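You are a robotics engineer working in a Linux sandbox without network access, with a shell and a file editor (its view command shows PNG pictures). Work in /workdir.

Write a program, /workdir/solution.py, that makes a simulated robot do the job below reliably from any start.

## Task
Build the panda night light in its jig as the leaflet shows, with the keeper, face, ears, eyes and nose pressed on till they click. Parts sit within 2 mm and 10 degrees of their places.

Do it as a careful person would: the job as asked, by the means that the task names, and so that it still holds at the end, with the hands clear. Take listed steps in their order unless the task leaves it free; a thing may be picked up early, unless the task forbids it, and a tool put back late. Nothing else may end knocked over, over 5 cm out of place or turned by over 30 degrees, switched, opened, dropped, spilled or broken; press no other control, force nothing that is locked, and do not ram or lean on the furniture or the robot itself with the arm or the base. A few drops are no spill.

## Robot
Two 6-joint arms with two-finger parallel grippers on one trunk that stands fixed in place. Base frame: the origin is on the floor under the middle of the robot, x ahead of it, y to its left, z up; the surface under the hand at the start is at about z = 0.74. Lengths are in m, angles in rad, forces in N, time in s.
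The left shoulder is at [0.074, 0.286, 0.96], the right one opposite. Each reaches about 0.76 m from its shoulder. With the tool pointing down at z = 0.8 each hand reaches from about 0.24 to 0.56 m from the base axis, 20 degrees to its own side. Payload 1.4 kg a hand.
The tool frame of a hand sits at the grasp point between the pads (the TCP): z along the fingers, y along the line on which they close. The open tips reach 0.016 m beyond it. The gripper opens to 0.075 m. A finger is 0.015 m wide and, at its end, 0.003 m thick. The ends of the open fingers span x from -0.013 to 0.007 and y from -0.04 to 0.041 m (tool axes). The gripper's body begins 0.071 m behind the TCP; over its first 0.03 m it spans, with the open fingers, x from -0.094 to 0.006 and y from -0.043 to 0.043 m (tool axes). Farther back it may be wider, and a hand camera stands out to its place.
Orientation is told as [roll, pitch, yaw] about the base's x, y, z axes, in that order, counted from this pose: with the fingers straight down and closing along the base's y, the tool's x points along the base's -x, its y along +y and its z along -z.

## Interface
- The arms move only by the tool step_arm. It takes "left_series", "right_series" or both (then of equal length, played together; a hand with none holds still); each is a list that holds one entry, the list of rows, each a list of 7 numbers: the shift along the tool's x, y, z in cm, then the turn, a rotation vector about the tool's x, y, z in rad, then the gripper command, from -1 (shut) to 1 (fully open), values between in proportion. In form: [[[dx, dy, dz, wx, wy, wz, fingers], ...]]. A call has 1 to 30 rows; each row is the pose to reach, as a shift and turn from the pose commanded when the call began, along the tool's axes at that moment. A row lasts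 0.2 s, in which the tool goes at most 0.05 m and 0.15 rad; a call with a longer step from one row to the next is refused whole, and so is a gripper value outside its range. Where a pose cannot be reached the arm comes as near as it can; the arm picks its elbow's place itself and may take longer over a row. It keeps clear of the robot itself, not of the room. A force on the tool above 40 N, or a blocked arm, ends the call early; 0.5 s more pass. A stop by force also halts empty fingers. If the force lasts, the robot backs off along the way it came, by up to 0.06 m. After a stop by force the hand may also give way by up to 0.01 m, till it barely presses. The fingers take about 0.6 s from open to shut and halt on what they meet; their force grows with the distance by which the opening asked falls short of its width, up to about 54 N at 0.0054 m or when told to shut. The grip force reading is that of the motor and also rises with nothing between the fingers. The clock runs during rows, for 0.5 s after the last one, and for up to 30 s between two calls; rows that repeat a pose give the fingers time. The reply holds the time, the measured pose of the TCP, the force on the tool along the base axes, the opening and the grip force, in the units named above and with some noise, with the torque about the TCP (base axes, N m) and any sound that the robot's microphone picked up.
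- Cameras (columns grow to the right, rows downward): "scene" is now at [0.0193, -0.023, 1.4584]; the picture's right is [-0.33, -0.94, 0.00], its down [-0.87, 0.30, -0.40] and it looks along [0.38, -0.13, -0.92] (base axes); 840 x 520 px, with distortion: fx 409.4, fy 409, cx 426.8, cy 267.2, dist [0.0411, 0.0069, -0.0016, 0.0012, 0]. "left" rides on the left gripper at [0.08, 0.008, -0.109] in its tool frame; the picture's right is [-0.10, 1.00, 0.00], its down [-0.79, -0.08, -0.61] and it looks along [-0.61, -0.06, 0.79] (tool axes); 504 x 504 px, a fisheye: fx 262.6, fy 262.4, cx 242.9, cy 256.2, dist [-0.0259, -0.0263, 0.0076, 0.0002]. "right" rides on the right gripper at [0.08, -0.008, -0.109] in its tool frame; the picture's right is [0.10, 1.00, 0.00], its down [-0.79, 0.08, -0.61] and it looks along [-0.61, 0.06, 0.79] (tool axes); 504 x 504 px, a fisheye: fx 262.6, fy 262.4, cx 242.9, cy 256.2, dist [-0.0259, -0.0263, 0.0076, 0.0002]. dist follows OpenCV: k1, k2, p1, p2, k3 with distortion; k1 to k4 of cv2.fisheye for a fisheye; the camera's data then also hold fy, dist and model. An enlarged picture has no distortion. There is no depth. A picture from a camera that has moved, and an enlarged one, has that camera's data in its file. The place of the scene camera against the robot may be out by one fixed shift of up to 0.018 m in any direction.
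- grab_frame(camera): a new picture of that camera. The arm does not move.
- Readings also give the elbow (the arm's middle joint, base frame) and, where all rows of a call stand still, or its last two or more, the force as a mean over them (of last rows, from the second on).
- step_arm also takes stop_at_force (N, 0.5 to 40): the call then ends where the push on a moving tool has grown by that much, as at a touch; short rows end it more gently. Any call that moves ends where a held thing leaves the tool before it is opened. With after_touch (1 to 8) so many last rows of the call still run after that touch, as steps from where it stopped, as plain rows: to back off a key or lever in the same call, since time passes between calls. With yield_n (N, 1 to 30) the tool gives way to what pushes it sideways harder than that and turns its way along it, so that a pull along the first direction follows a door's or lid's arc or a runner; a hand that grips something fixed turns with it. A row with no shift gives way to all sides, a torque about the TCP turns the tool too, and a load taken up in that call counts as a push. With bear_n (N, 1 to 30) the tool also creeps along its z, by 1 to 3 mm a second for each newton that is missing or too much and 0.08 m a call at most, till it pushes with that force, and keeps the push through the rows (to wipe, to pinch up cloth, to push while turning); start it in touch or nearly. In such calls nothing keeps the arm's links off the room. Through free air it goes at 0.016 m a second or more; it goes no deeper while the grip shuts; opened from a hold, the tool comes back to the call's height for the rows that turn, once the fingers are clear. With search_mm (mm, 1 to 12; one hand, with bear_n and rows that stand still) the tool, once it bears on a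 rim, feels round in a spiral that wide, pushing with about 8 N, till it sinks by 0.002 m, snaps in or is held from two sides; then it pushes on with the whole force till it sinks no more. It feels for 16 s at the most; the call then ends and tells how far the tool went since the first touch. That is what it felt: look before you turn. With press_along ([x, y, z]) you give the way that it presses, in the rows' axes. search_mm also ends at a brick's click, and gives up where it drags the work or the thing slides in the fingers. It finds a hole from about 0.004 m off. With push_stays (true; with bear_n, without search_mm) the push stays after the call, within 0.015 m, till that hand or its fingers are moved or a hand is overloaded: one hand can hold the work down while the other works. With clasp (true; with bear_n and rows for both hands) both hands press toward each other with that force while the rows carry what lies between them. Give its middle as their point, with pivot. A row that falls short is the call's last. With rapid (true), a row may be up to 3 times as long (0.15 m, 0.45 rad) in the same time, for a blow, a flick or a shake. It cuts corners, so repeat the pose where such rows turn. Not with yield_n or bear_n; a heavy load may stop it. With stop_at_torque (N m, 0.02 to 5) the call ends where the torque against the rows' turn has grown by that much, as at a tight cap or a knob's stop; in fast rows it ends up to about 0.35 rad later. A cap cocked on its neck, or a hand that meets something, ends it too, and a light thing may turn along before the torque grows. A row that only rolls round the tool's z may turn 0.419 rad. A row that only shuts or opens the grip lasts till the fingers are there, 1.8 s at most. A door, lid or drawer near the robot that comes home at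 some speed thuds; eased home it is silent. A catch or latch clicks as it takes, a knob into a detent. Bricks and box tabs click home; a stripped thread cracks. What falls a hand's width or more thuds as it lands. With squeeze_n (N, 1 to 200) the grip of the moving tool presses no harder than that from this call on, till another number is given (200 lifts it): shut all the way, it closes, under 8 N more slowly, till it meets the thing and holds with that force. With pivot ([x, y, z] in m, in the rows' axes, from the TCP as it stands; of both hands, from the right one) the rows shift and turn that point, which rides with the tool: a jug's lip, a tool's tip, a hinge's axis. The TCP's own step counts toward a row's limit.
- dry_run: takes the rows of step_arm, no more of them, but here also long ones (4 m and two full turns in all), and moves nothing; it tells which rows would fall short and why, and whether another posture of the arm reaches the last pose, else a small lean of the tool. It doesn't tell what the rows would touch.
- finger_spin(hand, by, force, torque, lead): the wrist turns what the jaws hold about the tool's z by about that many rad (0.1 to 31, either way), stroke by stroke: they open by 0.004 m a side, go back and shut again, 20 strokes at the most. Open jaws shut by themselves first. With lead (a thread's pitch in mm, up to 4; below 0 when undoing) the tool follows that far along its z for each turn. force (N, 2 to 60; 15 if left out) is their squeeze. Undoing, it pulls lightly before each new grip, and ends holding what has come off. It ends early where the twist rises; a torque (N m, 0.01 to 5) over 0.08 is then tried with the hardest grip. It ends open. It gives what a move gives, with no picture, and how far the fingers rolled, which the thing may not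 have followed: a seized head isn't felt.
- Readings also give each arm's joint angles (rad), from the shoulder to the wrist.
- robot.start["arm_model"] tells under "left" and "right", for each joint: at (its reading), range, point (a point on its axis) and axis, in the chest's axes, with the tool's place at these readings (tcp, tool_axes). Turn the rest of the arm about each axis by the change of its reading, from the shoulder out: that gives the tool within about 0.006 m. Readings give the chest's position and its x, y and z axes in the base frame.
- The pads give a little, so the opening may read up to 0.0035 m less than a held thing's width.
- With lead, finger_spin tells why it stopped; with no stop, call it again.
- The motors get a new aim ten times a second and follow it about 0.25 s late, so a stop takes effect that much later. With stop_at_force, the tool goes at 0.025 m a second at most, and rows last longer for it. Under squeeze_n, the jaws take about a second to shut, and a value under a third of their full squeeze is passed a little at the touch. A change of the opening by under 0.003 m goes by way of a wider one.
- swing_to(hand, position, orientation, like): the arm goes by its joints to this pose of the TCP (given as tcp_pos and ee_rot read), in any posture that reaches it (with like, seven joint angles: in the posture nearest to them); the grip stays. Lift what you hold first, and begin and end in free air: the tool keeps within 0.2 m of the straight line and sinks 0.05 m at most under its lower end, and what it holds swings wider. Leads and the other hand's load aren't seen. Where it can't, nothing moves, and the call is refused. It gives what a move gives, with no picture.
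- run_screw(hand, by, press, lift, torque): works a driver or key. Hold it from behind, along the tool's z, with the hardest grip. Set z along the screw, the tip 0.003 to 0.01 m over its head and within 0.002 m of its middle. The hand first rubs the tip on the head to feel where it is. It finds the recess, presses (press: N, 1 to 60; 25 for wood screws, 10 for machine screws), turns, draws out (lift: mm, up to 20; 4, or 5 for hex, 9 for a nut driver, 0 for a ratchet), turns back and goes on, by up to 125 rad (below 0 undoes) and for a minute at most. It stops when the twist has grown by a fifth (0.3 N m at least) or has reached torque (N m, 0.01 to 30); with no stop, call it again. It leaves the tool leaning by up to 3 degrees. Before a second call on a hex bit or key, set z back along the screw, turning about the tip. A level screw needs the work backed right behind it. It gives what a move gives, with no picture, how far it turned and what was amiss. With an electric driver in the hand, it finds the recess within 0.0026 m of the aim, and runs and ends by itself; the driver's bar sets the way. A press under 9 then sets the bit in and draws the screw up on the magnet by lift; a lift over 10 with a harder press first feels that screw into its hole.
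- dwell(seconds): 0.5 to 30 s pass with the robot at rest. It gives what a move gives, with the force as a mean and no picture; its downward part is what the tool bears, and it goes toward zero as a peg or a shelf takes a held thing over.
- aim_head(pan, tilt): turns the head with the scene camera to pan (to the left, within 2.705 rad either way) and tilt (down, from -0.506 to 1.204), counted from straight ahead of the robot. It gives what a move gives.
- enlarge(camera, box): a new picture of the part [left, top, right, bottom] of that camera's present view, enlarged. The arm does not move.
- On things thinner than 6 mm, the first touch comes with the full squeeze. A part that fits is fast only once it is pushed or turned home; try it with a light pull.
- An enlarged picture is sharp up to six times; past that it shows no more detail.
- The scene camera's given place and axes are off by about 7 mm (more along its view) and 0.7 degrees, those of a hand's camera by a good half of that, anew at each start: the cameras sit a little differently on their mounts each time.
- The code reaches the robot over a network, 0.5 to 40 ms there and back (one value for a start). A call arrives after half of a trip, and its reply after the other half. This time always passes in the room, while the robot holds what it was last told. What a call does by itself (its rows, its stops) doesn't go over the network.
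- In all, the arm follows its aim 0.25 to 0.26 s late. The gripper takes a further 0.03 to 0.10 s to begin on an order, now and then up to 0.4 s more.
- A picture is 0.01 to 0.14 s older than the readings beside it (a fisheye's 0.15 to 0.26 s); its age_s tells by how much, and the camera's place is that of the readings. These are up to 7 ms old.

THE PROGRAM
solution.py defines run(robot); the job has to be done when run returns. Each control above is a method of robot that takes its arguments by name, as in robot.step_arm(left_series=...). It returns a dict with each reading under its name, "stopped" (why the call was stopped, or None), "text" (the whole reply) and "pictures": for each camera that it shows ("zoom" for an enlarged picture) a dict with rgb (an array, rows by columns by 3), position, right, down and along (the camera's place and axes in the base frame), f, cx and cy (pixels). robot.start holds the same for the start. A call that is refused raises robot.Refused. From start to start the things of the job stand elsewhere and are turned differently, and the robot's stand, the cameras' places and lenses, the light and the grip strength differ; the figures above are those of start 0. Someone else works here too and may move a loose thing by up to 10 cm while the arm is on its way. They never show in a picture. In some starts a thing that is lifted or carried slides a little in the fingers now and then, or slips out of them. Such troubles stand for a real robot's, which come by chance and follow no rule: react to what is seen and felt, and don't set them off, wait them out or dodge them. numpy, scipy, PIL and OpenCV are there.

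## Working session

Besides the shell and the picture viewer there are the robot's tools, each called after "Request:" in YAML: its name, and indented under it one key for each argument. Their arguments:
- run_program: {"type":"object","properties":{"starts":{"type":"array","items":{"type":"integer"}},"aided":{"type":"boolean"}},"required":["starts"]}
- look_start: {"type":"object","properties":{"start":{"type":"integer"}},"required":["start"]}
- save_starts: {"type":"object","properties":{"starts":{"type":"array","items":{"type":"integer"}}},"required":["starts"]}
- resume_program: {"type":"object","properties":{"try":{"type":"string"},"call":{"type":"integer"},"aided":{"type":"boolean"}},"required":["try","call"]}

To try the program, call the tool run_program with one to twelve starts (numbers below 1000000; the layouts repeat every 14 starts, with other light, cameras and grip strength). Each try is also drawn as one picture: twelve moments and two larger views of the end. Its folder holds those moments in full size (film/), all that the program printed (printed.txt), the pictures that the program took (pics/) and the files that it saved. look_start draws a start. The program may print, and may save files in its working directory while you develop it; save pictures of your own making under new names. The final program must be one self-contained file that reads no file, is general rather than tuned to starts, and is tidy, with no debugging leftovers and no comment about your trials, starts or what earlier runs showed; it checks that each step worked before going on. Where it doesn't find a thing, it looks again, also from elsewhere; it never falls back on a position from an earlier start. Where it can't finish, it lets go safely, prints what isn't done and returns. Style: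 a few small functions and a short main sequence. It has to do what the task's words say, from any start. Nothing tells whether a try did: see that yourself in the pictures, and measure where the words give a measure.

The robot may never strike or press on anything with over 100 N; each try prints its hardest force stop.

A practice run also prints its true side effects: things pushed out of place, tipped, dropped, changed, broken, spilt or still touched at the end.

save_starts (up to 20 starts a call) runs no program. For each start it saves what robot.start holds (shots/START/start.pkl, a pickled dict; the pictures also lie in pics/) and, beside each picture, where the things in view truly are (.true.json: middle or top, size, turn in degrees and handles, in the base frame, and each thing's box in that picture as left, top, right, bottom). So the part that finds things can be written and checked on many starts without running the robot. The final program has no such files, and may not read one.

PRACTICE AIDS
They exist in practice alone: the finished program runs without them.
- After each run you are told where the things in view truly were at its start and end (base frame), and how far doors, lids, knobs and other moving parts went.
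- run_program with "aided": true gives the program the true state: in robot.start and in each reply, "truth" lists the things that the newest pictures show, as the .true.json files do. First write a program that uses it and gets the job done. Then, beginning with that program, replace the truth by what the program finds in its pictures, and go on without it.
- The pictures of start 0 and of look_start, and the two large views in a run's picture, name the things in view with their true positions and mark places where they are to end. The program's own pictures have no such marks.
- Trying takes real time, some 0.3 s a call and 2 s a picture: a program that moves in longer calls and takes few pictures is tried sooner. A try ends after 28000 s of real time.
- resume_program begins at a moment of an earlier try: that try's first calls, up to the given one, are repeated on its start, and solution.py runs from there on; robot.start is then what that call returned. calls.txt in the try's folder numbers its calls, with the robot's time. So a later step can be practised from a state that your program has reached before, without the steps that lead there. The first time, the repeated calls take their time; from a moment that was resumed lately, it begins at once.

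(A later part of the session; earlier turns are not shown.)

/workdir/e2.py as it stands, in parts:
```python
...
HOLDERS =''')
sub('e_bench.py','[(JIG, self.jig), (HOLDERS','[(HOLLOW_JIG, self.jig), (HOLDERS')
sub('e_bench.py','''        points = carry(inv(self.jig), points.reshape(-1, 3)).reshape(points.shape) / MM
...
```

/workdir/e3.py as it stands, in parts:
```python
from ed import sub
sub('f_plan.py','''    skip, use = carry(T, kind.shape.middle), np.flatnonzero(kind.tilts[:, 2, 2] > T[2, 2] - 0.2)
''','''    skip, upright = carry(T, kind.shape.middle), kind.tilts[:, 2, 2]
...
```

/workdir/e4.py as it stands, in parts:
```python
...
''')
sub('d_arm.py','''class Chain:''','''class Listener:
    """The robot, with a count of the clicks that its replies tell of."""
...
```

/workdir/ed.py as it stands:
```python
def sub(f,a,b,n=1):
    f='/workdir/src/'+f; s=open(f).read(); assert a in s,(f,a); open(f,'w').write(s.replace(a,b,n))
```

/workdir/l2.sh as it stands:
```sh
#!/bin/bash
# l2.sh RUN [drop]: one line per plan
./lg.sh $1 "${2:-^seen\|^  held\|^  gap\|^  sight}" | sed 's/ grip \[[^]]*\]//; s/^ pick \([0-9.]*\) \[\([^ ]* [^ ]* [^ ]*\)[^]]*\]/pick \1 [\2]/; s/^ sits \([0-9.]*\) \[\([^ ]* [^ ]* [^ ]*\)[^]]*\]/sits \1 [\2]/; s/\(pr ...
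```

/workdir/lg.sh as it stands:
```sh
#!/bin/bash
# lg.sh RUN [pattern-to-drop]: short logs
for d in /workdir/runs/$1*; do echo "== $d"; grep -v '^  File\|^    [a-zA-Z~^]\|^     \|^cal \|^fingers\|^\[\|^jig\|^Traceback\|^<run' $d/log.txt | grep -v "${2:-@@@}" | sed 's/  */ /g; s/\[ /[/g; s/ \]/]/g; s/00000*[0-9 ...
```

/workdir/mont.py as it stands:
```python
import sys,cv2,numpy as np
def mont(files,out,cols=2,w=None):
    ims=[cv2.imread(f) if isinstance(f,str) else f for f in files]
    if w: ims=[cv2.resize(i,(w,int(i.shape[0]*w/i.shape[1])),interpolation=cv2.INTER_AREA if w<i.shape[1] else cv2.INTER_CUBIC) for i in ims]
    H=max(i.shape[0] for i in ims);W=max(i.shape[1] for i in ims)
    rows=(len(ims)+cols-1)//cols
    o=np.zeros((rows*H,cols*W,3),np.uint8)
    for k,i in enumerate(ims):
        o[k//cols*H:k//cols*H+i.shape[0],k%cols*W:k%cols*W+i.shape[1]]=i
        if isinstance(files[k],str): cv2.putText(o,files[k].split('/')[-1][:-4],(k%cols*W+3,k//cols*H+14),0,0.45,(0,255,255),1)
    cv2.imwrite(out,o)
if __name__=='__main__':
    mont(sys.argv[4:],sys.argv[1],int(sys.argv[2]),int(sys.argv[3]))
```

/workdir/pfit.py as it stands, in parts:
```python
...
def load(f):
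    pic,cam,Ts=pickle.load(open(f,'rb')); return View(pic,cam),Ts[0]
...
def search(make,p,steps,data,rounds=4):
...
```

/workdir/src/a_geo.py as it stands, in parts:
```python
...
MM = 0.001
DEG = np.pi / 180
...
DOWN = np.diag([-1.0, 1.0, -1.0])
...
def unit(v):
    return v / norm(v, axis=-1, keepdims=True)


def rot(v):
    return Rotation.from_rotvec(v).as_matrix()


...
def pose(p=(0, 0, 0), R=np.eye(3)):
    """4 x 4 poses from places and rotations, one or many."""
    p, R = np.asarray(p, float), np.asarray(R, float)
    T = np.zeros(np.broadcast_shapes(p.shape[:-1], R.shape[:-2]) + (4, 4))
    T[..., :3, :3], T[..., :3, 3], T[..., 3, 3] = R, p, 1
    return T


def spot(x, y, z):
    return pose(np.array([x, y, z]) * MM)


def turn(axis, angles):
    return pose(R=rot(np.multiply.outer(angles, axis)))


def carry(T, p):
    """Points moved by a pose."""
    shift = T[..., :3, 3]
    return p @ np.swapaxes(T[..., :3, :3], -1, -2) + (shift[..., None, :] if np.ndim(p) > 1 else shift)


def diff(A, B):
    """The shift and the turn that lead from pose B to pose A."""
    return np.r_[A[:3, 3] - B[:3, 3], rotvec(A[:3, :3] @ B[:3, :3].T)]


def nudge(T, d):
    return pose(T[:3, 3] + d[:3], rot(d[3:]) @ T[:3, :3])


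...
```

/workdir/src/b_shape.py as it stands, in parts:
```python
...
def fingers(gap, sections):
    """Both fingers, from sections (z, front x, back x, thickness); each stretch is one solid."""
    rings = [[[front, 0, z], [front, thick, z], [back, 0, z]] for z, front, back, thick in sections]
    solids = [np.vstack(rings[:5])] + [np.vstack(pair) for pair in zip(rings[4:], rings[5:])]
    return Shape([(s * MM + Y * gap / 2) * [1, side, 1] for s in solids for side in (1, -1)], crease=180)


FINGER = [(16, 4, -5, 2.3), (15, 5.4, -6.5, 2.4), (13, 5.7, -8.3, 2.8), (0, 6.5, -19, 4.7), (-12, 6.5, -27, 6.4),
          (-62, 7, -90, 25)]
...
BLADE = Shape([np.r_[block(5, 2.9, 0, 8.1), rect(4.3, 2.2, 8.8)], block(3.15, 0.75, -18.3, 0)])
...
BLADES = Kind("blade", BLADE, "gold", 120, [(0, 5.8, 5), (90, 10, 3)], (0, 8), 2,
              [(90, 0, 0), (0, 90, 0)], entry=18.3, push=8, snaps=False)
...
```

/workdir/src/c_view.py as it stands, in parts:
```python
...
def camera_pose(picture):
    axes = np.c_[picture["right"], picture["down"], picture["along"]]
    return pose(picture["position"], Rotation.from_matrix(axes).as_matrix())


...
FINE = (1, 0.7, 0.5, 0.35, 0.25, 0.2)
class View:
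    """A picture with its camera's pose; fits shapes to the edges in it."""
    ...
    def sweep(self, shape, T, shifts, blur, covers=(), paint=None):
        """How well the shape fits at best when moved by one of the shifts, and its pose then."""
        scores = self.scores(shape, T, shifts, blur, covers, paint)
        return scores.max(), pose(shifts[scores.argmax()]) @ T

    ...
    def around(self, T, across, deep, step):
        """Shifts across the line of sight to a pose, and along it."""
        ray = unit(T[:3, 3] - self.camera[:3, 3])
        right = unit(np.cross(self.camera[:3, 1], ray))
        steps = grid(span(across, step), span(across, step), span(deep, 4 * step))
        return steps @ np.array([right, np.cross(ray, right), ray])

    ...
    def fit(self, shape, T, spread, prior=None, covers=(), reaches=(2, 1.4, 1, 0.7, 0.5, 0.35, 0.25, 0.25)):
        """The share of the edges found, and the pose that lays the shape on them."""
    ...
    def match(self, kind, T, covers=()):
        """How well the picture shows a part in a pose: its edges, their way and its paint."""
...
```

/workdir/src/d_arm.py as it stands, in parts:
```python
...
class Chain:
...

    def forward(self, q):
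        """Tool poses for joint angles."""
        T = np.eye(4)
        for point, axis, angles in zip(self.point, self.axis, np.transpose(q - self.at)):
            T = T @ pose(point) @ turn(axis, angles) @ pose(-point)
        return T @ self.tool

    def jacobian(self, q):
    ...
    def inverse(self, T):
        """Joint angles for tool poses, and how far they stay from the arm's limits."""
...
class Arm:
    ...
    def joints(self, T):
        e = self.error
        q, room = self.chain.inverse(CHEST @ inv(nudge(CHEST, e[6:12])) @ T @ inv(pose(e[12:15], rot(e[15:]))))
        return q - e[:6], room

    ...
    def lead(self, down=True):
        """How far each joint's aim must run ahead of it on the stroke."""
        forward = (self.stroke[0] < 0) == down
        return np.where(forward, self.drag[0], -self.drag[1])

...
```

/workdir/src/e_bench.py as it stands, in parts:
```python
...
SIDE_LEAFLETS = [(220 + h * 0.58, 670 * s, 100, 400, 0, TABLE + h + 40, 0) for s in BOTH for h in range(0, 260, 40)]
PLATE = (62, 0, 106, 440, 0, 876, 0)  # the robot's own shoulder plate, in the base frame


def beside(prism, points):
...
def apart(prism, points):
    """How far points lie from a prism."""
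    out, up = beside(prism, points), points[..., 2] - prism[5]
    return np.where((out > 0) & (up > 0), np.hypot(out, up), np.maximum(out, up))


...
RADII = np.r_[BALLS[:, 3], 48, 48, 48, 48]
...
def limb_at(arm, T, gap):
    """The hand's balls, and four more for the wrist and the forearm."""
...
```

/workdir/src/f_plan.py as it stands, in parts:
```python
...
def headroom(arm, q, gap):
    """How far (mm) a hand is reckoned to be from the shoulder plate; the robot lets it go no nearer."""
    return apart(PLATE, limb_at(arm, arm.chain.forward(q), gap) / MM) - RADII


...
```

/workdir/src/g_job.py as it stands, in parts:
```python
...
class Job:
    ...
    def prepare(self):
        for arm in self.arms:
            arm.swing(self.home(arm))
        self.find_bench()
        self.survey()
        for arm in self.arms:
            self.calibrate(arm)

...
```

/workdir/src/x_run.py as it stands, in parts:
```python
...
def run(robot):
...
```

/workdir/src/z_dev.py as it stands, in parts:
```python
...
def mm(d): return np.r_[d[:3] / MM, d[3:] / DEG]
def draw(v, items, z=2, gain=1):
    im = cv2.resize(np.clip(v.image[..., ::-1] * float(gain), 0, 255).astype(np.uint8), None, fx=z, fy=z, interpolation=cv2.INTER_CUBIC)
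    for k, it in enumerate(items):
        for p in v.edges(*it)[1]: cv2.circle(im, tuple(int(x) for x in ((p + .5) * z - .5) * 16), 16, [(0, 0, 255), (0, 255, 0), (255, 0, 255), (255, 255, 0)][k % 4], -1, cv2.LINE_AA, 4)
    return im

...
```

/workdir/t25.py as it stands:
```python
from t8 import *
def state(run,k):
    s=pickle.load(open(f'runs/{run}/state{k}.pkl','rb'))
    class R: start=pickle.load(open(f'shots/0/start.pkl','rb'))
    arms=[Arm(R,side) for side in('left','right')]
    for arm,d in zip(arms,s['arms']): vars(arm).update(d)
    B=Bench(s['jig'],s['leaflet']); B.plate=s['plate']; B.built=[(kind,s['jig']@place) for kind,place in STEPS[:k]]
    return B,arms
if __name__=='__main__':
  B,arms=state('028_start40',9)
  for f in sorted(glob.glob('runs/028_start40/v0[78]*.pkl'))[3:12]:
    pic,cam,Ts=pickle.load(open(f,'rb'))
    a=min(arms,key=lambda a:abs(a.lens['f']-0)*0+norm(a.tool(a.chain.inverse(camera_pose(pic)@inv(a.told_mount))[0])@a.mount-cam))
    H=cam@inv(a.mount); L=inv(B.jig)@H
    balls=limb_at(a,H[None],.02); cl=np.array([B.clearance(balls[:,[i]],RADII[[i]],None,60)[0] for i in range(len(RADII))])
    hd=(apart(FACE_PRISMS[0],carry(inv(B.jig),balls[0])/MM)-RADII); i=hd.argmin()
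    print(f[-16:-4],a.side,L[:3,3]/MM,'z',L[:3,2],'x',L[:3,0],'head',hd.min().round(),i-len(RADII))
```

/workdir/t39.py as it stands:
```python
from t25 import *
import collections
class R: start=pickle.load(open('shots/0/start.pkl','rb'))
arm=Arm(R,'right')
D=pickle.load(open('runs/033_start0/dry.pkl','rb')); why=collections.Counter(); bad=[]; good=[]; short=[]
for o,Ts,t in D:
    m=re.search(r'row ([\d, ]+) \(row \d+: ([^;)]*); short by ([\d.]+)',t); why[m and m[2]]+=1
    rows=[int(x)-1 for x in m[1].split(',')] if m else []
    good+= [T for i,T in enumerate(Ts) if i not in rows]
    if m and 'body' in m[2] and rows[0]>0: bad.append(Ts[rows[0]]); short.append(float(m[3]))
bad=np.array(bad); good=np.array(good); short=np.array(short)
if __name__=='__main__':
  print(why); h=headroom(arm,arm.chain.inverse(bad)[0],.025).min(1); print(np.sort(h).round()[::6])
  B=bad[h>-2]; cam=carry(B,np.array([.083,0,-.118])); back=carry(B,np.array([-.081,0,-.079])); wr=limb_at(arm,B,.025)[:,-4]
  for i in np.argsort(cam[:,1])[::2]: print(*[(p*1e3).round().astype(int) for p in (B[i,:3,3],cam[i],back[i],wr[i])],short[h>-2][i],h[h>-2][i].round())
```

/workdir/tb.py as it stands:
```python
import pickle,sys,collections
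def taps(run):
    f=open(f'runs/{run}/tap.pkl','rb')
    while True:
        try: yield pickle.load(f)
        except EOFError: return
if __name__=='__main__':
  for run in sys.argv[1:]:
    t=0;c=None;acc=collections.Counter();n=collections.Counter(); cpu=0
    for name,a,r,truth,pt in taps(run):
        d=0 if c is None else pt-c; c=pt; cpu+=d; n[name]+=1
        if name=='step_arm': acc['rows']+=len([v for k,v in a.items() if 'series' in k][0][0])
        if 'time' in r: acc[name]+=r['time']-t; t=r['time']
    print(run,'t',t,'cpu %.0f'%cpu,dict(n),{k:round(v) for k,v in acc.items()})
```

```bash
cd /workdir; cp -r src src_bak9; cat > e5.py <<'E'
from ed import sub
sub('d_arm.py','''    def forward(self, q):
        """Tool poses for joint angles."""
        T = np.eye(4)
        for point, axis, angles in zip(self.point, self.axis, np.transpose(q - self.at)):
            T = T @ pose(point) @ turn(axis, angles) @ pose(-point)
        return T @ self.tool
''','''    def moved(self, q, joints):
        """How so many of the first joints, at these angles, have moved the rest of the arm."""
        T = np.eye(4)
        for point, axis, angles in zip(self.point[:joints], self.axis, np.transpose(q - self.at)):
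            T = T @ pose(point) @ turn(axis, angles) @ pose(-point)
        return T

    def forward(self, q):
        return self.moved(q, 6) @ self.tool
''')
sub('f_plan.py','''    """How far (mm) a hand is reckoned to be from the shoulder plate; the robot lets it go no nearer."""
    return apart(PLATE, limb_at(arm, arm.chain.forward(q), gap) / MM) - RADII
''','''    """How far (mm) a hand is reckoned to be from the shoulder plate and its upper arm; the robot keeps it off them."""
    balls = limb_at(arm, arm.chain.forward(q), gap)
    shoulder, elbow = arm.chain.point[1:3]
    out, way = carry(inv(arm.chain.moved(q, 2)), balls) - shoulder, unit(elbow - shoulder)
    upper = norm(out - np.maximum(out @ way, 0)[..., None] * way, axis=-1) / MM - UPPER_ARM
    return np.minimum(apart(PLATE, balls / MM), upper) - RADII
''')
sub('e_bench.py','''PLATE = (62, 0, 106, 440, 0, 876, 0)  # the robot's own shoulder plate, in the base frame
''','''PLATE = (62, 0, 106, 440, 0, 876, 0)  # the robot's own shoulder plate, in the base frame
UPPER_ARM = 46  # its radius
''')
E
PYTHONPATH=. python3 e5.py; cat > t40.py <<'E'
from t39 import *
from tb import taps
hb=headroom(arm,arm.chain.inverse(bad)[0],.025); hg=headroom(arm,arm.chain.inverse(good[::2])[0],.025)
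print(np.sort(hb.min(1))[-12:].round(), np.percentile(hg.min(1),[0,.2,1,3]), collections.Counter(hg.argmin(1)[hg.min(1)<-14]-len(RADII)))
B,arms=state('032_start42',6); a=arms[1]; prev=None
for n,ar,r,t,c in taps('032_start42'):
    if n=='step_arm' and 'out of reach' in r['text']:
        rows=np.array(ar['right_series'][0]); rel=pose(rows[:,:3]/100,rot(rows[:,3:6]))
        R=Rotation.from_euler('xyz',r['right_ee_rot']).as_matrix()@DOWN; Ts=pose(r['right_tcp_pos'],R)@inv(rel[-1])@rel
        h=headroom(a,a.chain.inverse(Ts)[0],.025); print(re.search(r'row [\d, ]+',r['text'])[0],len(rows),h.min(1).round().astype(int), h.argmin()%len(RADII)-len(RADII))
E
python3 t40.py
```

```text
[-0. -0. -0.  0.  0.  1.  1.  1.  2.  3.  3.  7.] [-71.84 -34.82 -15.99  -9.59] Counter({np.int64(-1): 120, np.int64(-11): 16})
row 5  17 [ 4  4  4  2 -2 -2 -1 -1 -1 -1 -1  0  0  0  0  0  0] -90
row 20  23 [40 61 66 74 74 64 55 46 38 32 27 24 22 23 26 30 36 36 28 25 22  4  4] -90
row 5  17 [ 4  4  4  2 -2 -1 -1 -1 -1  0  0  0  0  0  0  0  0] -89
row 20  23 [40 61 65 74 74 64 55 46 39 32 27 24 23 23 26 30 36 36 29 25 22  5  5] -90
row 21  24 [41  8  8  7  7  8  8  9 10 11 13 15 16 19 21 23 26 28 31 31 43 29  0  0] -90
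row 21  24 [42  9  9 10 10 11 12 14 15 17 19 22 24 26 29 31 34 37 39 39 49 29  3  3] -90
row 1  17 [-1 -1 -1 -1 -2  0  1  1  1  1  1  2  2  2  2  2  2] -89
row 21  24 [41  8  8  8  7  7  8  9 10 11 12 14 16 18 21 23 26 28 31 31 43 29  0  0] -90
```

```bash
cd /workdir; cat > t40.py <<'E'
from t39 import *
from tb import taps
B,arms=state('032_start42',6); a=arms[1]; prev=None; rd=lambda r: pose(r['right_tcp_pos'],Rotation.from_euler('xyz',r['right_ee_rot']).as_matrix()@DOWN)
k=0
for n,ar,r,t,c in taps('032_start42'):
    if n=='step_arm' and 'out of reach' in r['text']:
        k+=1
        rows=np.array(ar['right_series'][0]); rel=pose(rows[:,:3]/100,rot(rows[:,3:6])); Ts=rd(prev)@rel
        h=headroom(a,a.chain.inverse(Ts)[0],.025)
        if k in(1,2,5,7): print(r['text'].split('\n')[0][:200],'\n',(Ts[-6:,:3,3]*1e3).round().astype(int).tolist(),r['right_tcp_pos'],h.min(1).round().astype(int), h.argmin(1)[-6:],len(RADII), rows[0,6])
    if 'right_tcp_pos' in r: prev=r
E
python3 t40.py
```

```text
time: 835.7 
 [[173, -326, 784], [173, -326, 782], [173, -326, 781], [173, -326, 780], [173, -326, 779], [173, -326, 779]] [0.1791, -0.3176, 0.8068] [ 3  3  3  0 -8 -7 -7 -7 -7 -6 -6 -6 -6 -6 -6 -6 -6] [0 0 0 0 0 0] 90 -0.32000000000000006
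time: 991.5 
 [[187, -319, 929], [193, -317, 898], [195, -316, 867], [193, -316, 837], [189, -316, 808], [189, -316, 808]] [0.1901, -0.3175, 0.8809] [37 39 37 51 51 44 34 26 18 12  7  4  3  5  9 14 20 20 12  9  8  3  3] [79  0  0  0  0  0] 90 -0.32000000000000006
time: 1750.3 
 [[186, -55, 900], [186, -55, 900], [187, -52, 867], [187, -52, 833], [185, -55, 800], [185, -55, 800]] [0.1851, -0.0504, 0.8872] [70 79 79 75 72 69 66 64 63 62 62 62 61 60 60 59 59 35 11 11  2  2  0  0] [2 2 0 0 0 0] 90 -0.2533333333333333
time: 1923.5 
 [[181, -59, 775], [181, -59, 773], [181, -59, 772], [181, -59, 771], [181, -59, 771], [181, -59, 771]] [0.1813, -0.0487, 0.8072] [-2 -2 -2 -2 -3 -1  1  1  1  1  1  1  1  1  1  1  1] [1 1 1 1 1 1] 90 -0.2533333333333333
```

```bash
cd /workdir; cat > t40.py <<'E'
from t39 import *
hb=headroom(arm,arm.chain.inverse(bad)[0],.025); i=hb.argmin(1)
for lo,hi in((0,6),(6,24),(24,48),(48,66),(66,78),(78,82),(82,86),(86,90)):
    k=(i>=lo)&(i<hi); print(lo,k.sum(),np.percentile(hb.min(1)[k]+short[k]*1e3,[0,25,50,75,100]).round() if k.any() else '')
k=i<6
for T,h,s in list(zip(bad[k],hb.min(1)[k],short[k]))[:14]: print((T[:3,3]*1e3).round(),T[:3,2],h.round(1),s)
hg=headroom(arm,arm.chain.inverse(good)[0],.025)[:,:6].min(1); print(np.sort(hg)[:40].round())
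B,arms=state('032_start42',9); a=arms[1]; print(a.error*1e3, a.drag, B.jig[:3,3], B.plate)
for p in ((-156.4,.8,-22),(-159.3,-264.5,-24)):
    T=pose(carry(B.jig,np.array(p)*MM))@turn(Y,22.5*DEG)@pose(R=DOWN)@spot(-2,0,-13)
    q=a.joints(T)[0]; a.prepare(T); cmd=a.chain.forward(np.r_[[q+a.stroke[0]+a.lead(False)],q+a.stroke[1:]+a.lead(),[q]])
    print((carry(cmd,np.array([.004,0,.016]))[:,[0,2]]*1e3).round().astype(int).T, carry(T,np.array([.004,0,.016]))*1e3)
E
python3 t40.py
```

```text
0 88 [-8. -3. -2. -2. -1.]
6 19 [-7. -4. -2. -2. -1.]
24 45 [-7. -6. -4. -3. -1.]
48 25 [-7. -6. -5. -3.  3.]
66 58 [-8. -6. -3. -0.  6.]
78 67 [-19.  -7.  -4.   1.   8.]
82 37 [-7. -4. -2.  3. 13.]
86 22 [-36. -14. -11.  -7.   8.]
[ 180. -212.  851.] [-0.59 -0.08 -0.81] -6.3 0.004
[180. -25. 867.] [-0.48  0.57 -0.67] -8.2 0.004
[ 180. -361.  840.] [-0.41 -0.51 -0.76] -5.8 0.004
[ 175. -187.  859.] [-0.65  0.09 -0.76] -8.2 0.006
[ 180. -220.  838.] [-0.41  0.11 -0.91] -7.9 0.006
[180. -14. 798.] [-0.48  0.27 -0.84] -8.3 0.007
[ 180. -145.  832.] [-0.45  0.25 -0.86] -8.7 0.006
[180.  70. 821.] [-0.3   0.4  -0.87] -7.4 0.006
[ 180. -394.  805.] [-0.44 -0.57 -0.7 ] -8.2 0.005
[ 170. -391.  837.] [-0.25  0.33 -0.91] -9.5 0.008
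[ 180. -340.  819.] [-0.45 -0.23 -0.86] -8.5 0.006
[ 165. -158.  874.] [-0.36 -0.25 -0.9 ] -10.8 0.004
[ 180. -216.  832.] [-0.41  0.64 -0.65] -7.0 0.005
[170. 124. 841.] [-0.2   0.32 -0.93] -7.5 0.005
[-12. -12. -12. -12. -12. -12. -12. -12. -12. -12. -12. -12. -12. -12. -12. -12. -12. -11. -11. -11. -11. -11. -11. -11. -11. -11. -11. -11. -11. -11. -11. -11. -11. -11. -11. -11. -11. -11. -11.
 -11.]
[-20.14   2.53   5.69  -3.23 -22.48 -21.28  -0.87 -12.85  -5.07  -5.06  -5.63 -12.81  -0.01   0.18  -1.75  -4.56   2.71  -0.88] [[0.01 0.02 0.02 0.01 0.01 0.01]
 [0.01 0.03 0.02 0.02 0.02 0.01]] [ 0.34 -0.08  0.77] (np.float64(-274.11782821277103), np.float64(50.670220917303126), 100, 440, 0, np.float64(98.2265083429943), np.float64(0.021465423248607583))
[[173 171 173 174 174 174 174 174 174 174 174 174 174 176]
 [787 764 760 756 753 750 748 745 743 742 740 739 739 746]] [177.44 -71.74 744.55]
[[181 166 166 167 167 167 167 167 167 167 167 167 167 175]
 [778 766 762 758 755 752 750 747 745 744 742 741 741 744]] [ 168.85 -336.91  742.55]
```

```bash
cd /workdir; ls runs/032_start42/pics | grep -c .; ls runs/032_start42/*scan*.jpg | head -4 | tr '\n' ' '; python3 - <<'E'
import glob,json
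fs=[f for f in sorted(glob.glob('/workdir/runs/032_start42/pics/*.json')) if 'true' not in f]
import numpy as np
s=[f for f in fs if abs(json.load(open(f)).get('position',[0,0,0])[2]-1.46)<.05]
print(s[:8]); import subprocess
g=sorted(glob.glob('/workdir/runs/032_start42/*scan*.jpg'))
subprocess.run(['python3','mont.py','m.png','3','600',s[-1].replace('.json','.png'),g[0],g[-1]])
E
```

```text
280
runs/032_start42/v042_scan.jpg runs/032_start42/v050_scan.jpg runs/032_start42/v058_scan.jpg runs/032_start42/v066_scan.jpg ['/workdir/runs/032_start42/pics/000_scene.json', '/workdir/runs/032_start42/pics/004_scene.json', '/workdir/runs/032_start42/pics/005_zoom.json', '/workdir/runs/032_start42/pics/006_zoom.json', '/workdir/runs/032_start42/pics/065_zoom.json', '/workdir/runs/032_start42/pics/106_zoom.json', '/workdir/runs/032_start42/pics/146_zoom.json', '/workdir/runs/032_start42/pics/175_zoom.json']
```

View /workdir/m.png

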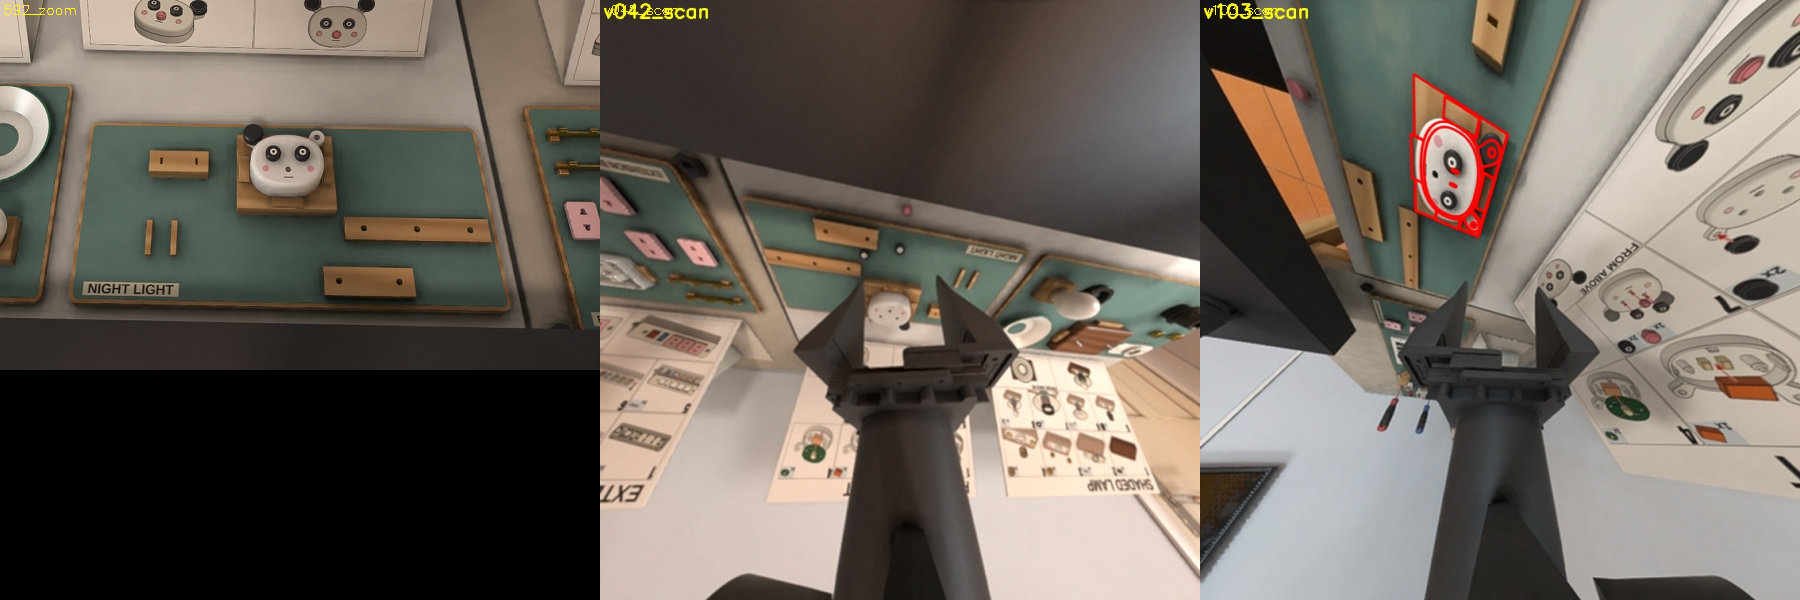

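```bash
cd /workdir; ./l2.sh 032_start59 '^seen\|^  held\|^  gap\|^  sight\|press\|PECK\|  left' | cut -c1-330
```

```text
== /workdir/runs/032_start59;inspect blade 0.8 [7.52 134.37 -0.29] tilt 0
PLAN blade 1.2 left seat [0.26 0.26] 0.0058 0 t 155.8;pick 0.82 [-0.23 2.18 -0.18] 0.0148;TROUBLE the blade does not go in;sits 0.0 [0.51 5.05 -2.01];inspect blade 0.75 [8.1 96.09 -0.36] tilt 0
PLAN blade 1.5 left seat [0.26 0.26] 0.01 0 t 437.0;pick 0.82 [0.85 3.39 -0.57] 0.026;sits 0.67 [-0.35 -0.35 -0.32];DONE blade 0 520.4;inspect blade 0.98 [-83. 11.45 -17.39] tilt 90
PLAN blade 40.1 right mat [7.5 7.5] 0.01 90 t 146.6;pick 0.96 [-0.67 -0.16 0.09] 0.017;inspect blade 0.97 [29.04 -120.54 -16.94] tilt 90
PLAN blade 32.4 right seat [37.43 52.5] 0.01 0 t 623.2;pick 1.13 [0.32 0.09 -0.] 0.0135;TROUBLE the blade does not go in;sits 0.0 [-0.14 4.94 -1.65];inspect blade 1.06 [33.95 -182.98 -16.7] tilt 90
PLAN blade 44.5 right mat [0.26 0.26] 0.01 90 t 765.2;pick 1.06 [-0.27 1.87 0.39] 0.017;inspect blade 0.96 [29.18 -123.4 -16.99] tilt 90
PLAN blade 38.4 right seat [37.37 52.5] 0.01 0 t 836.0;pick 1.14 [-0.13 0.45 0.1] 0.026;sits 0.67 [0.17 0.16 -0.31];DONE blade 0 917.8;inspect keeper 1.12 [-154.34 179.31 -23.02] tilt 89
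PLAN keeper 22.2 left mat [15.58 15.] 0.0258 90 t 938.8;pick 0.93 [-4.83 1.29 1.57] 0.0328;inspect keeper 1.12 [-97.79 55.41 -11.61] tilt 90
PLAN keeper 11.7 right mat [29.63 30.] 0.0258 30 t 917.8;pick 1.0 [-0.04 -0.14 -0.19] 0.0328;inspect keeper 0.96 [29.41 -124.4 -19.06] tilt 0
PLAN keeper 1.4 right seat [0.33 0.26] 0.017 0 t 1127.1;pick 0.96 [-1.67 1.45 1.29] 0.026;snap;DONE keeper 1 1185.3;inspect circuit board 1.08 [-72.28 130.79 -11.94] tilt 0
PLAN circuit board 1.1 left seat [0.46 0.26] 0.0131 0 t 1199.4;pick 1.02 [-0.15 1.1 0.29] 0.0291;sits 0.99 [0.18 -0.12 0.2];DONE circuit board 0 1268.6;inspect face 0.6 [-132.03 -183.5 -20.54] tilt 19;inspect face 0.84 [-139.29 -180.6 -22.76] tilt 19
PLAN face 16.2 left out [18.4 30.] 0.066 0 t 1299.3;pick 1.04 [7.77 -2.69 1.69] 0.073;inspect face 1.0 [-99.27 60.33 -20.93] tilt 0
PLAN face 1.5 right seat [7.15 7.5] 0.06 0 t 1382.5;pick 1.01 [-0.58 0.34 0.99] 0.065;snap;DONE face 1 1444.2;inspect ear 0.9 [-30.5 -99.06 -14.61] tilt 0
PLAN ear 0.5 left seat [7.37 7.5] 0.022 0 t 1456.6;pick 0.98 [-0.65 1.05 0.89] 0.028;sits 0.87 [0.3 -0.26 0.8];thumb left [0.05 -0.2 -0.98] [-2.77 0.7 1.65 0.59 0.32 0.55];snap;DONE ear 1 1600.7;inspect ear 0.89 [-61.73 1.31 -14.94] tilt 0
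PLAN ear 0.4 right seat [0.27 0.26] 0.022 0 t 1450.3;pick 0.96 [-2.75 -2.48 0.71] 0.028;sits 0.87 [0.73 -0.28 0.19];thumb right [-0.01 0.14 -0.99] [-1.88 0.6 1.13 0.3 -0.01 -0.31];snap;DONE ear 1 1744.8;inspect eye 0.92 [92.89 63.54 -24.3] tilt 180
PLAN eye 34.4 right mat [44.94 37.5] 0.016 97 t 1750.9;pick 0.8 [-1.39 0.06 0.85] 0.0195;inspect eye 0.97 [21.02 -133.71 -11.87] tilt 90
PLAN eye 15.1 right mat [15.13 31.] 0.016 44 t 1855.4;pick 0.98 [-0.73 0.89 -0.42] 0.023;inspect eye 0.94 [27.63 -133.48 -14.82] tilt 44
PLAN eye 4.6 right seat [29.18 15.] 0.016 0 t 1931.8;pick 1.11 [-1.78 -1.42 -0.76] 0.021;snap;DONE eye 1 2014.4;inspect eye 0.98 [51.67 -57.46 -13.92] tilt 0
PLAN eye 2.3 right seat [0.29 0.26] 0.016 0 t 2044.2;pick 0.79 [-1.08 -2.57 0.44] 0.032;snap;DONE eye 1 2158.3;inspect nose 0.99 [35.77 142.96 -14.04] tilt 0
PLAN nose 1.7 left seat [0.26 0.26] 0.012 0 t 2169.4;pick 0.88 [-4.51 1.34 -0.48] 0.028;snap;DONE nose 1 2261.6;
```

```bash
cd /workdir; awk '/PLAN blade 1.2/,/TROUBLE/' runs/032_start59/log.txt | grep -v "held\|press" | sed 's/  */ /g; s/\[ /[/g; s/ \]/]/g' | cut -c1-130 | head -24; python3 - <<'E'
from tb import taps
tm=0
for n,a,r,t,c in taps('032_start59'):
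    tm=r.get('time',tm)
    if 180<tm<300 and t and n=='enlarge':
        print(round(tm),[(x['centre'],x['tilt'],x['yaw']) for x in t if ('blade' in x['name'] and x['centre'][1]<.05) or 'back shell' in x['name']])
E
python3 mont.py m.png 3 520 runs/032_start59/v00[679]_sight.jpg
```

```text
PLAN blade 1.2 left seat lean [0.26 0.26] grip [-1. 0. 19.] 0.0058 endtilt 0 t 155.8
 pick 0.82 [-0.23 2.18 -0.18 1.39 -0.09 -0.71] 0.0148
 left [-0.62 -0.37 -0.9]
 gap 0.0051 0.0058 51.1
 sight [0.69 0.71] seat [-0.46 1.94 0.04 0.18 0.09 0.13] part [0.45 -1.08 23.7 -0.2 8.97 -0.2]
 PECK 0 depth 2.0 1.1 shift [0. 0. 0.]
 sight [0.65 0.73] seat [-0.86 1.05 0.5 0.23 0.05 0.12] part [0.01 -0.08 17.01 0.27 0.1 -0.07]
 PECK 1 depth 0.9 -0.3 shift [0.83 -0.14 -1.15]
 sight [0.64 0.73] seat [-0.77 1.37 0.35 0.26 0.05 0.19] part [0.2 -0.01 16.98 0.08 0.09 0.18]
 PECK 2 depth 0.7 -0.4 shift [1.31 -0.25 -1.18]
 sight [0.66 0.74] seat [-0.39 1.69 0.39 0.23 0.01 0.25] part [0.62 -0.7 17.4 -0.03 0.84 0.03]
 PECK 3 depth 0.9 -0.2 shift [1.5 0.06 -0.8]
 sight [0.64 0.73] seat [-1.01 0.93 0.38 0.17 0.07 0.11] part [1.42 -0.04 17.29 0.14 0.91 0.51]
 sight [0.62 0.74] seat [0.11 2.41 -0.02 0.36 0.01 0.26] part [-0.98 -0.55 23.99 0.04 1.78 0.47]
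 PECK 4 depth 0.7 -0.3 shift [0.95 0.02 -0.9]
 sight [0.62 0.72] seat [-0.42 1.58 0.42 0.21 0.06 0.16] part [1.59 0.08 17.25 -0.07 0.26 -0.05]
 PECK 5 depth 0.7 -0.2 shift [0.97 -0.12 -0.93]
 sight [0.64 0.72] seat [-0.84 1.03 0.06 0.21 0.04 0.15] part [0.6 -0.98 17.39 -0.39 0.37 0.02]
 PECK 6 depth 1.2 0.0 shift [1.12 0.41 -0.8]
 sight [0.62 0.72] seat [-1. 0.95 0.25 0.25 0. 0.1] part [-0.54 -0.02 16.95 -0.04 0.51 0.15]
 PECK 7 depth 0.4 -0.7 shift [1.37 0.39 -1.19]
 sight [0.59 0.71] seat [-0.2 2.04 0.34 0.14 0.03 0.08] part [2.76 0.2 17.65 -0.27 0.69 0.41]
 sight [0.58 0.72] seat [-0.01 2.86 -0.16 0.18 -0.02 0.1] part [1.2 -0.56 25.49 -0.02 1.38 0.38]
 PECK 8 depth 1.4 0.2 shift [1.01 0.21 -0.57]
199 [([0.386, 0.0, 0.795], 1, -90.0), ([0.391, -0.005, 0.783], 0, -90.0)]
208 [([0.386, 0.001, 0.788], 9, -90.0), ([0.391, -0.005, 0.782], 0, -90.0)]
218 [([0.386, 0.001, 0.788], 9, -90.0), ([0.391, -0.005, 0.782], 0, -90.0)]
229 [([0.387, 0.001, 0.789], 8, -90.0), ([0.391, -0.005, 0.782], 0, -90.0)]
239 [([0.387, 0.001, 0.788], 9, -90.0), ([0.391, -0.005, 0.783], 0, -90.0)]
258 [([0.385, 0.001, 0.795], 9, -90.0), ([0.391, -0.005, 0.783], 0, -90.0)]
268 [([0.388, 0.001, 0.789], 10, -91.0), ([0.391, -0.005, 0.782], 0, -90.0)]
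278 [([0.387, 0.0, 0.789], 10, -91.0), ([0.391, -0.005, 0.782], 0, -90.0)]
288 [([0.386, 0.001, 0.788], 10, -91.0), ([0.391, -0.005, 0.782], 0, -90.0)]
299 [([0.389, 0.002, 0.789], 10, -91.0), ([0.391, -0.005, 0.782], 0, -90.0)]
```

View /workdir/m.png

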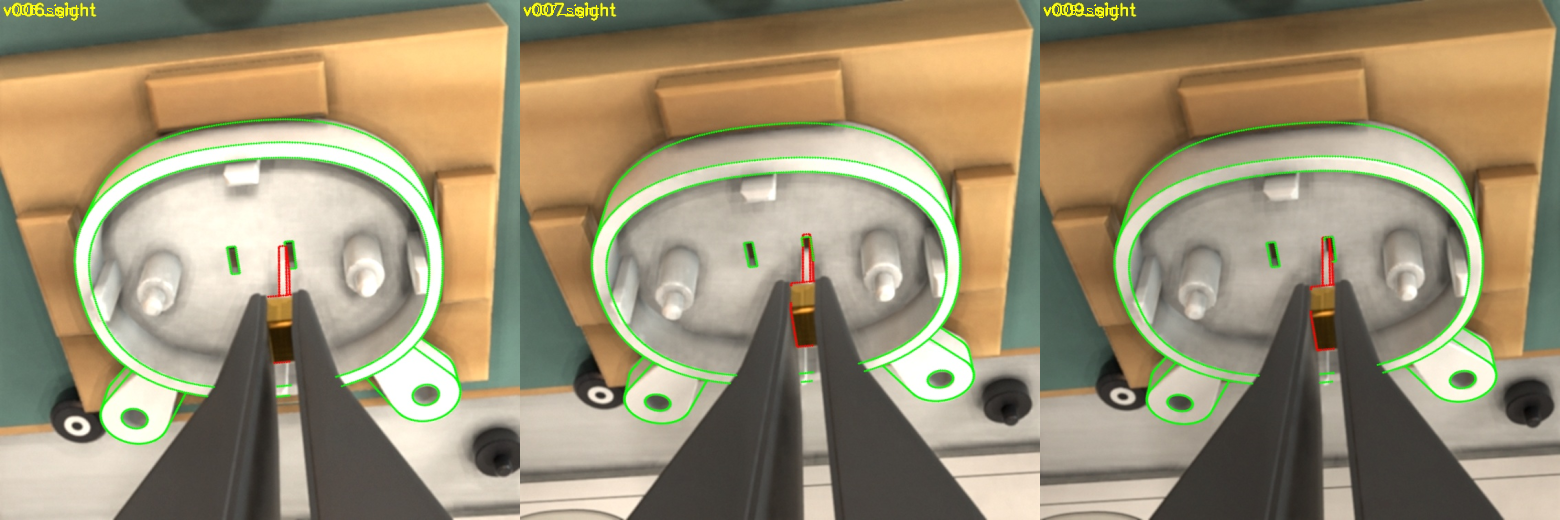

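```bash
cd /workdir; awk '/PLAN blade 1.2/,/TROUBLE/' runs/032_start59/log.txt | grep "held" | sed 's/  */ /g; s/\[ /[/g; s/ \]/]/g' | head -3;  awk '/PLAN blade 32.4/,/TROUBLE/' runs/032_start59/log.txt | grep -v press | sed 's/  */ /g; s/\[ /[/g; s/ \]/]/g' | cut -c1-120 | head -30; for d in runs/0{28,30,32}_start*; do awk '/PLAN/{b=($2=="blade"); n=0} /held/{if(b&&n++==0) printf "%s ", $0}' $d/log.txt | sed 's/  */ /g; s/\[ /[/g; s/ \]/]/g'; echo; done
```

```text
 held 0.69 [-0.09 0.13 0.52 0.51 8.71 0.05]
 held 0.66 [-0.01 0.15 -0.03 -0.29 0. -0.12]
 held 0.68 [-0.02 0.04 -0.03 -0.17 0.02 -0.14]
PLAN blade 32.4 right seat lean [37.43 52.5] grip [-0.83 -0. 17.44] 0.01 endtilt 0 t 623.2
 pick 1.13 [0.32 0.09 -0. -1.71 -0.41 -0.63] 0.0135
 left [-1.45 -1.04 0.89]
 gap 0.0087 0.01 41.9
 held 0.65 [0.6 0.1 0.26 -0.11 -1. 0.11]
 sight [0.55 0.61] seat [-3.91 0.37 -0.21 0.35 -0.01 1.13] part [4.45 -0.33 25.01 0.54 0.09 -0.9]
 PECK 0 depth 1.4 0.3 shift [0. 0. 0.]
 held 0.48 [0.11 0.03 -0.09 -0.03 -0.06 0.04]
 sight [0.46 0.43] seat [-0.92 -3.74 1.24 0.01 0.14 0.94] part [3.01 9.2 16.94 2.49 -1.75 0.53]
TROUBLE the blade does not go in
 held 0.86 [0.07 0.29 -0.22 -0.39 -2.12 -0.02] held 0.82 [-0.26 -0.16 0.1 -0.6 -0.51 -0.15] 
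 held 0.65 [4.41 -0.32 2.46 0.17 0.58 -0.24] held 0.55 [-0.51 -0.11 -0.22 0.15 0.9 0.07] 
 held 0.78 [0.4 0.31 1.04 0.71 8.16 0.05] held 0.9 [-0.05 -0.04 -0.15 0.28 0.26 0.22] 
 held 0.78 [-1.35 -0.24 -0.73 -0.53 -0.45 -0.14] held 0.8 [-0.32 0.02 -0.25 -0.01 -1.41 0.07] 
 held 0.7 [-0.17 0.13 -0.04 0.73 0.52 -0.1] held 0.68 [-0.49 0.03 -0.18 0.36 -0.89 -0.32] 
 held 0.75 [-1.29 -0.11 -0.5 0.44 -0.11 -0.03] held 0.8 [-1.51 -0.01 -0.65 0.39 -1.84 -0.03] 
 held 0.63 [0.17 0.36 0.02 0.33 -0.34 0.1] held 0.62 [0.44 -1.03 0.16 0.03 -0.17 -0.01] 
 held 0.65 [-0.93 0.03 -0.44 0.21 -1.56 -0.11] held 0.74 [-1.09 0.31 -0.57 0.29 -1.73 0.08] 
 held 0.81 [0.24 0.36 0.1 0. -1.74 0.05] held 0.74 [-0.46 0.23 -0.26 -0.06 -0.13 0.23] 
 held 0.74 [-1.66 0.28 -0.67 0.48 -2.38 -0.05] held 0.77 [-1.68 -0.02 -0.82 0.16 -2.02 -0.03] 
 held 0.67 [0.61 0.17 0.51 -0. -0.98 -0.06] text 282.9 stopped in row 6 (left hand): the held thing left the tool; the commanded pose is now the measured one held 0.78 [-0.2 0.26 -0.19 -0.2 -0.03 -0.1] 
 held 0.69 [-0.09 0.13 0.52 0.51 8.71 0.05] held 0.65 [0.27 0.31 0.4 0.35 -0.57 -0.01] held 0.65 [0.6 0.1 0.26 -0.11 -1. 0.11] held 0.44 [0.46 0.03 0.32 0.04 -1.64 -0.07] 
 held 0.82 [-0.46 0.04 -0.3 0.47 -1.75 0.06] held 0.67 [-0.36 0.06 -0.12 -0.03 0.35 0.27] 
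```

```bash
cd /workdir; cat > t41.py <<'E'
from t25 import *
for run,f,d,gap in (('032_start59','v006_sight',[-0.09,0.13,0.52,0.51,8.71,0.05],.0051),('028_start44',None,[0.4,0.31,1.04,0.71,8.16,0.05],.0051)):
    B,arms=state(run,0); a=arms[0]
    f=f or sorted(glob.glob(f'runs/{run}/v*_sight.pkl'))[0].split('/')[-1][:-4]
    pic,cam,Ts=pickle.load(open(f'runs/{run}/{f}.pkl','rb'))
    best=inv(cam@inv(a.mount))@Ts[0]; held=nudge(best,-np.array(d)*np.repeat([MM,DEG],3)); kind=BLADES
    close=View(pic,a.mount,[(fingers(gap+MM,FINGER),np.eye(4))]); give=np.array([0.8*MM,0.5*MM,0.8*MM,0.7*DEG,3*DEG,0.7*DEG])
    T=close.fit(kind.shape,held,give,reaches=FINE)[1]; print(run,round(close.match(kind,T),2),mm(diff(T,held))); middle=pose(carry(held,kind.shape.middle))
    for pitch in (0,8,-8):
        T=middle@turn(Y,pitch*DEG)@inv(middle)@held; sh=close.around(T,6.5*MM,0,.3*MM)
        T=close.sweep(kind.shape,T,sh[abs(sh[:,1])<MM],.6*MM,paint=kind.paint)[1]; T=close.fit(kind.shape,T,give,reaches=FINE)[1]; print(pitch,round(close.match(kind,T),2),mm(diff(T,held)))
    ims=[draw(close,[(BLADE,X_)],3,1.3)[450:1150,550:1000] for X_ in (held,best)]+[draw(close,[],3,1.3)[450:1150,550:1000]]
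    cv2.imwrite(run+'.png',np.hstack(ims))
E
python3 t41.py; python3 mont.py m.png 2 900 032_start59.png 028_start44.png; rm 032_start59.png 028_start44.png; awk '/PLAN/{n++} n==1' runs/028_start44/log.txt | grep -v press | sed 's/  */ /g' | cut -c1-120 | head -12
```

```text
032_start59 0.42 [-0.27 -0.21 -0.14  0.18 -1.28  0.06]
0 0.45 [-0.28 -0.22 -0.14  0.14 -1.27  0.07]
8 0.69 [-0.09  0.13  0.52  0.51  8.69  0.05]
-8 0.55 [-0.66 -0.44 -0.66 -0.26 -8.41 -0.12]
028_start44 0.57 [ 0.68  0.05  0.32 -0.03  0.91 -0.  ]
0 0.57 [ 0.69  0.06  0.34 -0.03  1.04 -0.01]
8 0.76 [ 0.59  0.23  0.75  0.19  7.96 -0.08]
-8 0.35 [ 0.71 -0.36  0.17  0.13 -8.79 -0.1 ]
PLAN blade 1.4 right seat lean [0.26 0.26] grip [-1. 0. 19.] 0.01 endtilt 0 t 115.6
 pick 0.84 [ 1.16 -1.95 -1.13 0.21 1.22 -2.01] 0.026000000000000002
 left [0.17 1.01 1.7 ]
 gap 0.0087 0.01 42.1
 held 0.78 [-1.35 -0.24 -0.73 -0.53 -0.45 -0.14]
 sight [0.63 0.73] seat [-0.69 -1.12 -0.66 -0.58 0.1 -0.03] part [ 1. 3.17 27.16 1.14 0.54 0.16]
 PECK 0 depth 0.8 -0.9 shift [0. 0. 0.]
 held 0.71 [-0.02 -0.06 0.06 -0.46 -0.25 -0.2 ]
 sight [0.6 0.7] seat [-0.98 -0.46 0.23 -0.44 0.11 -0.07] part [ 1.57 0.48 18.62 0.29 0.58 0.29]
 PECK 1 depth 12.5 17.3 shift [-1.06 -0.49 0.3 ]
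 held 0.27 [ 0.04 -0.21 -0.04 -0.06 0.94 0.04]
 sight [0.59 0.71] seat [-2.11 0.73 0.24 -0.58 -0.03 0.12] part [ 0.09 -0.41 0.62 -0.67 1.03 0.13]
```

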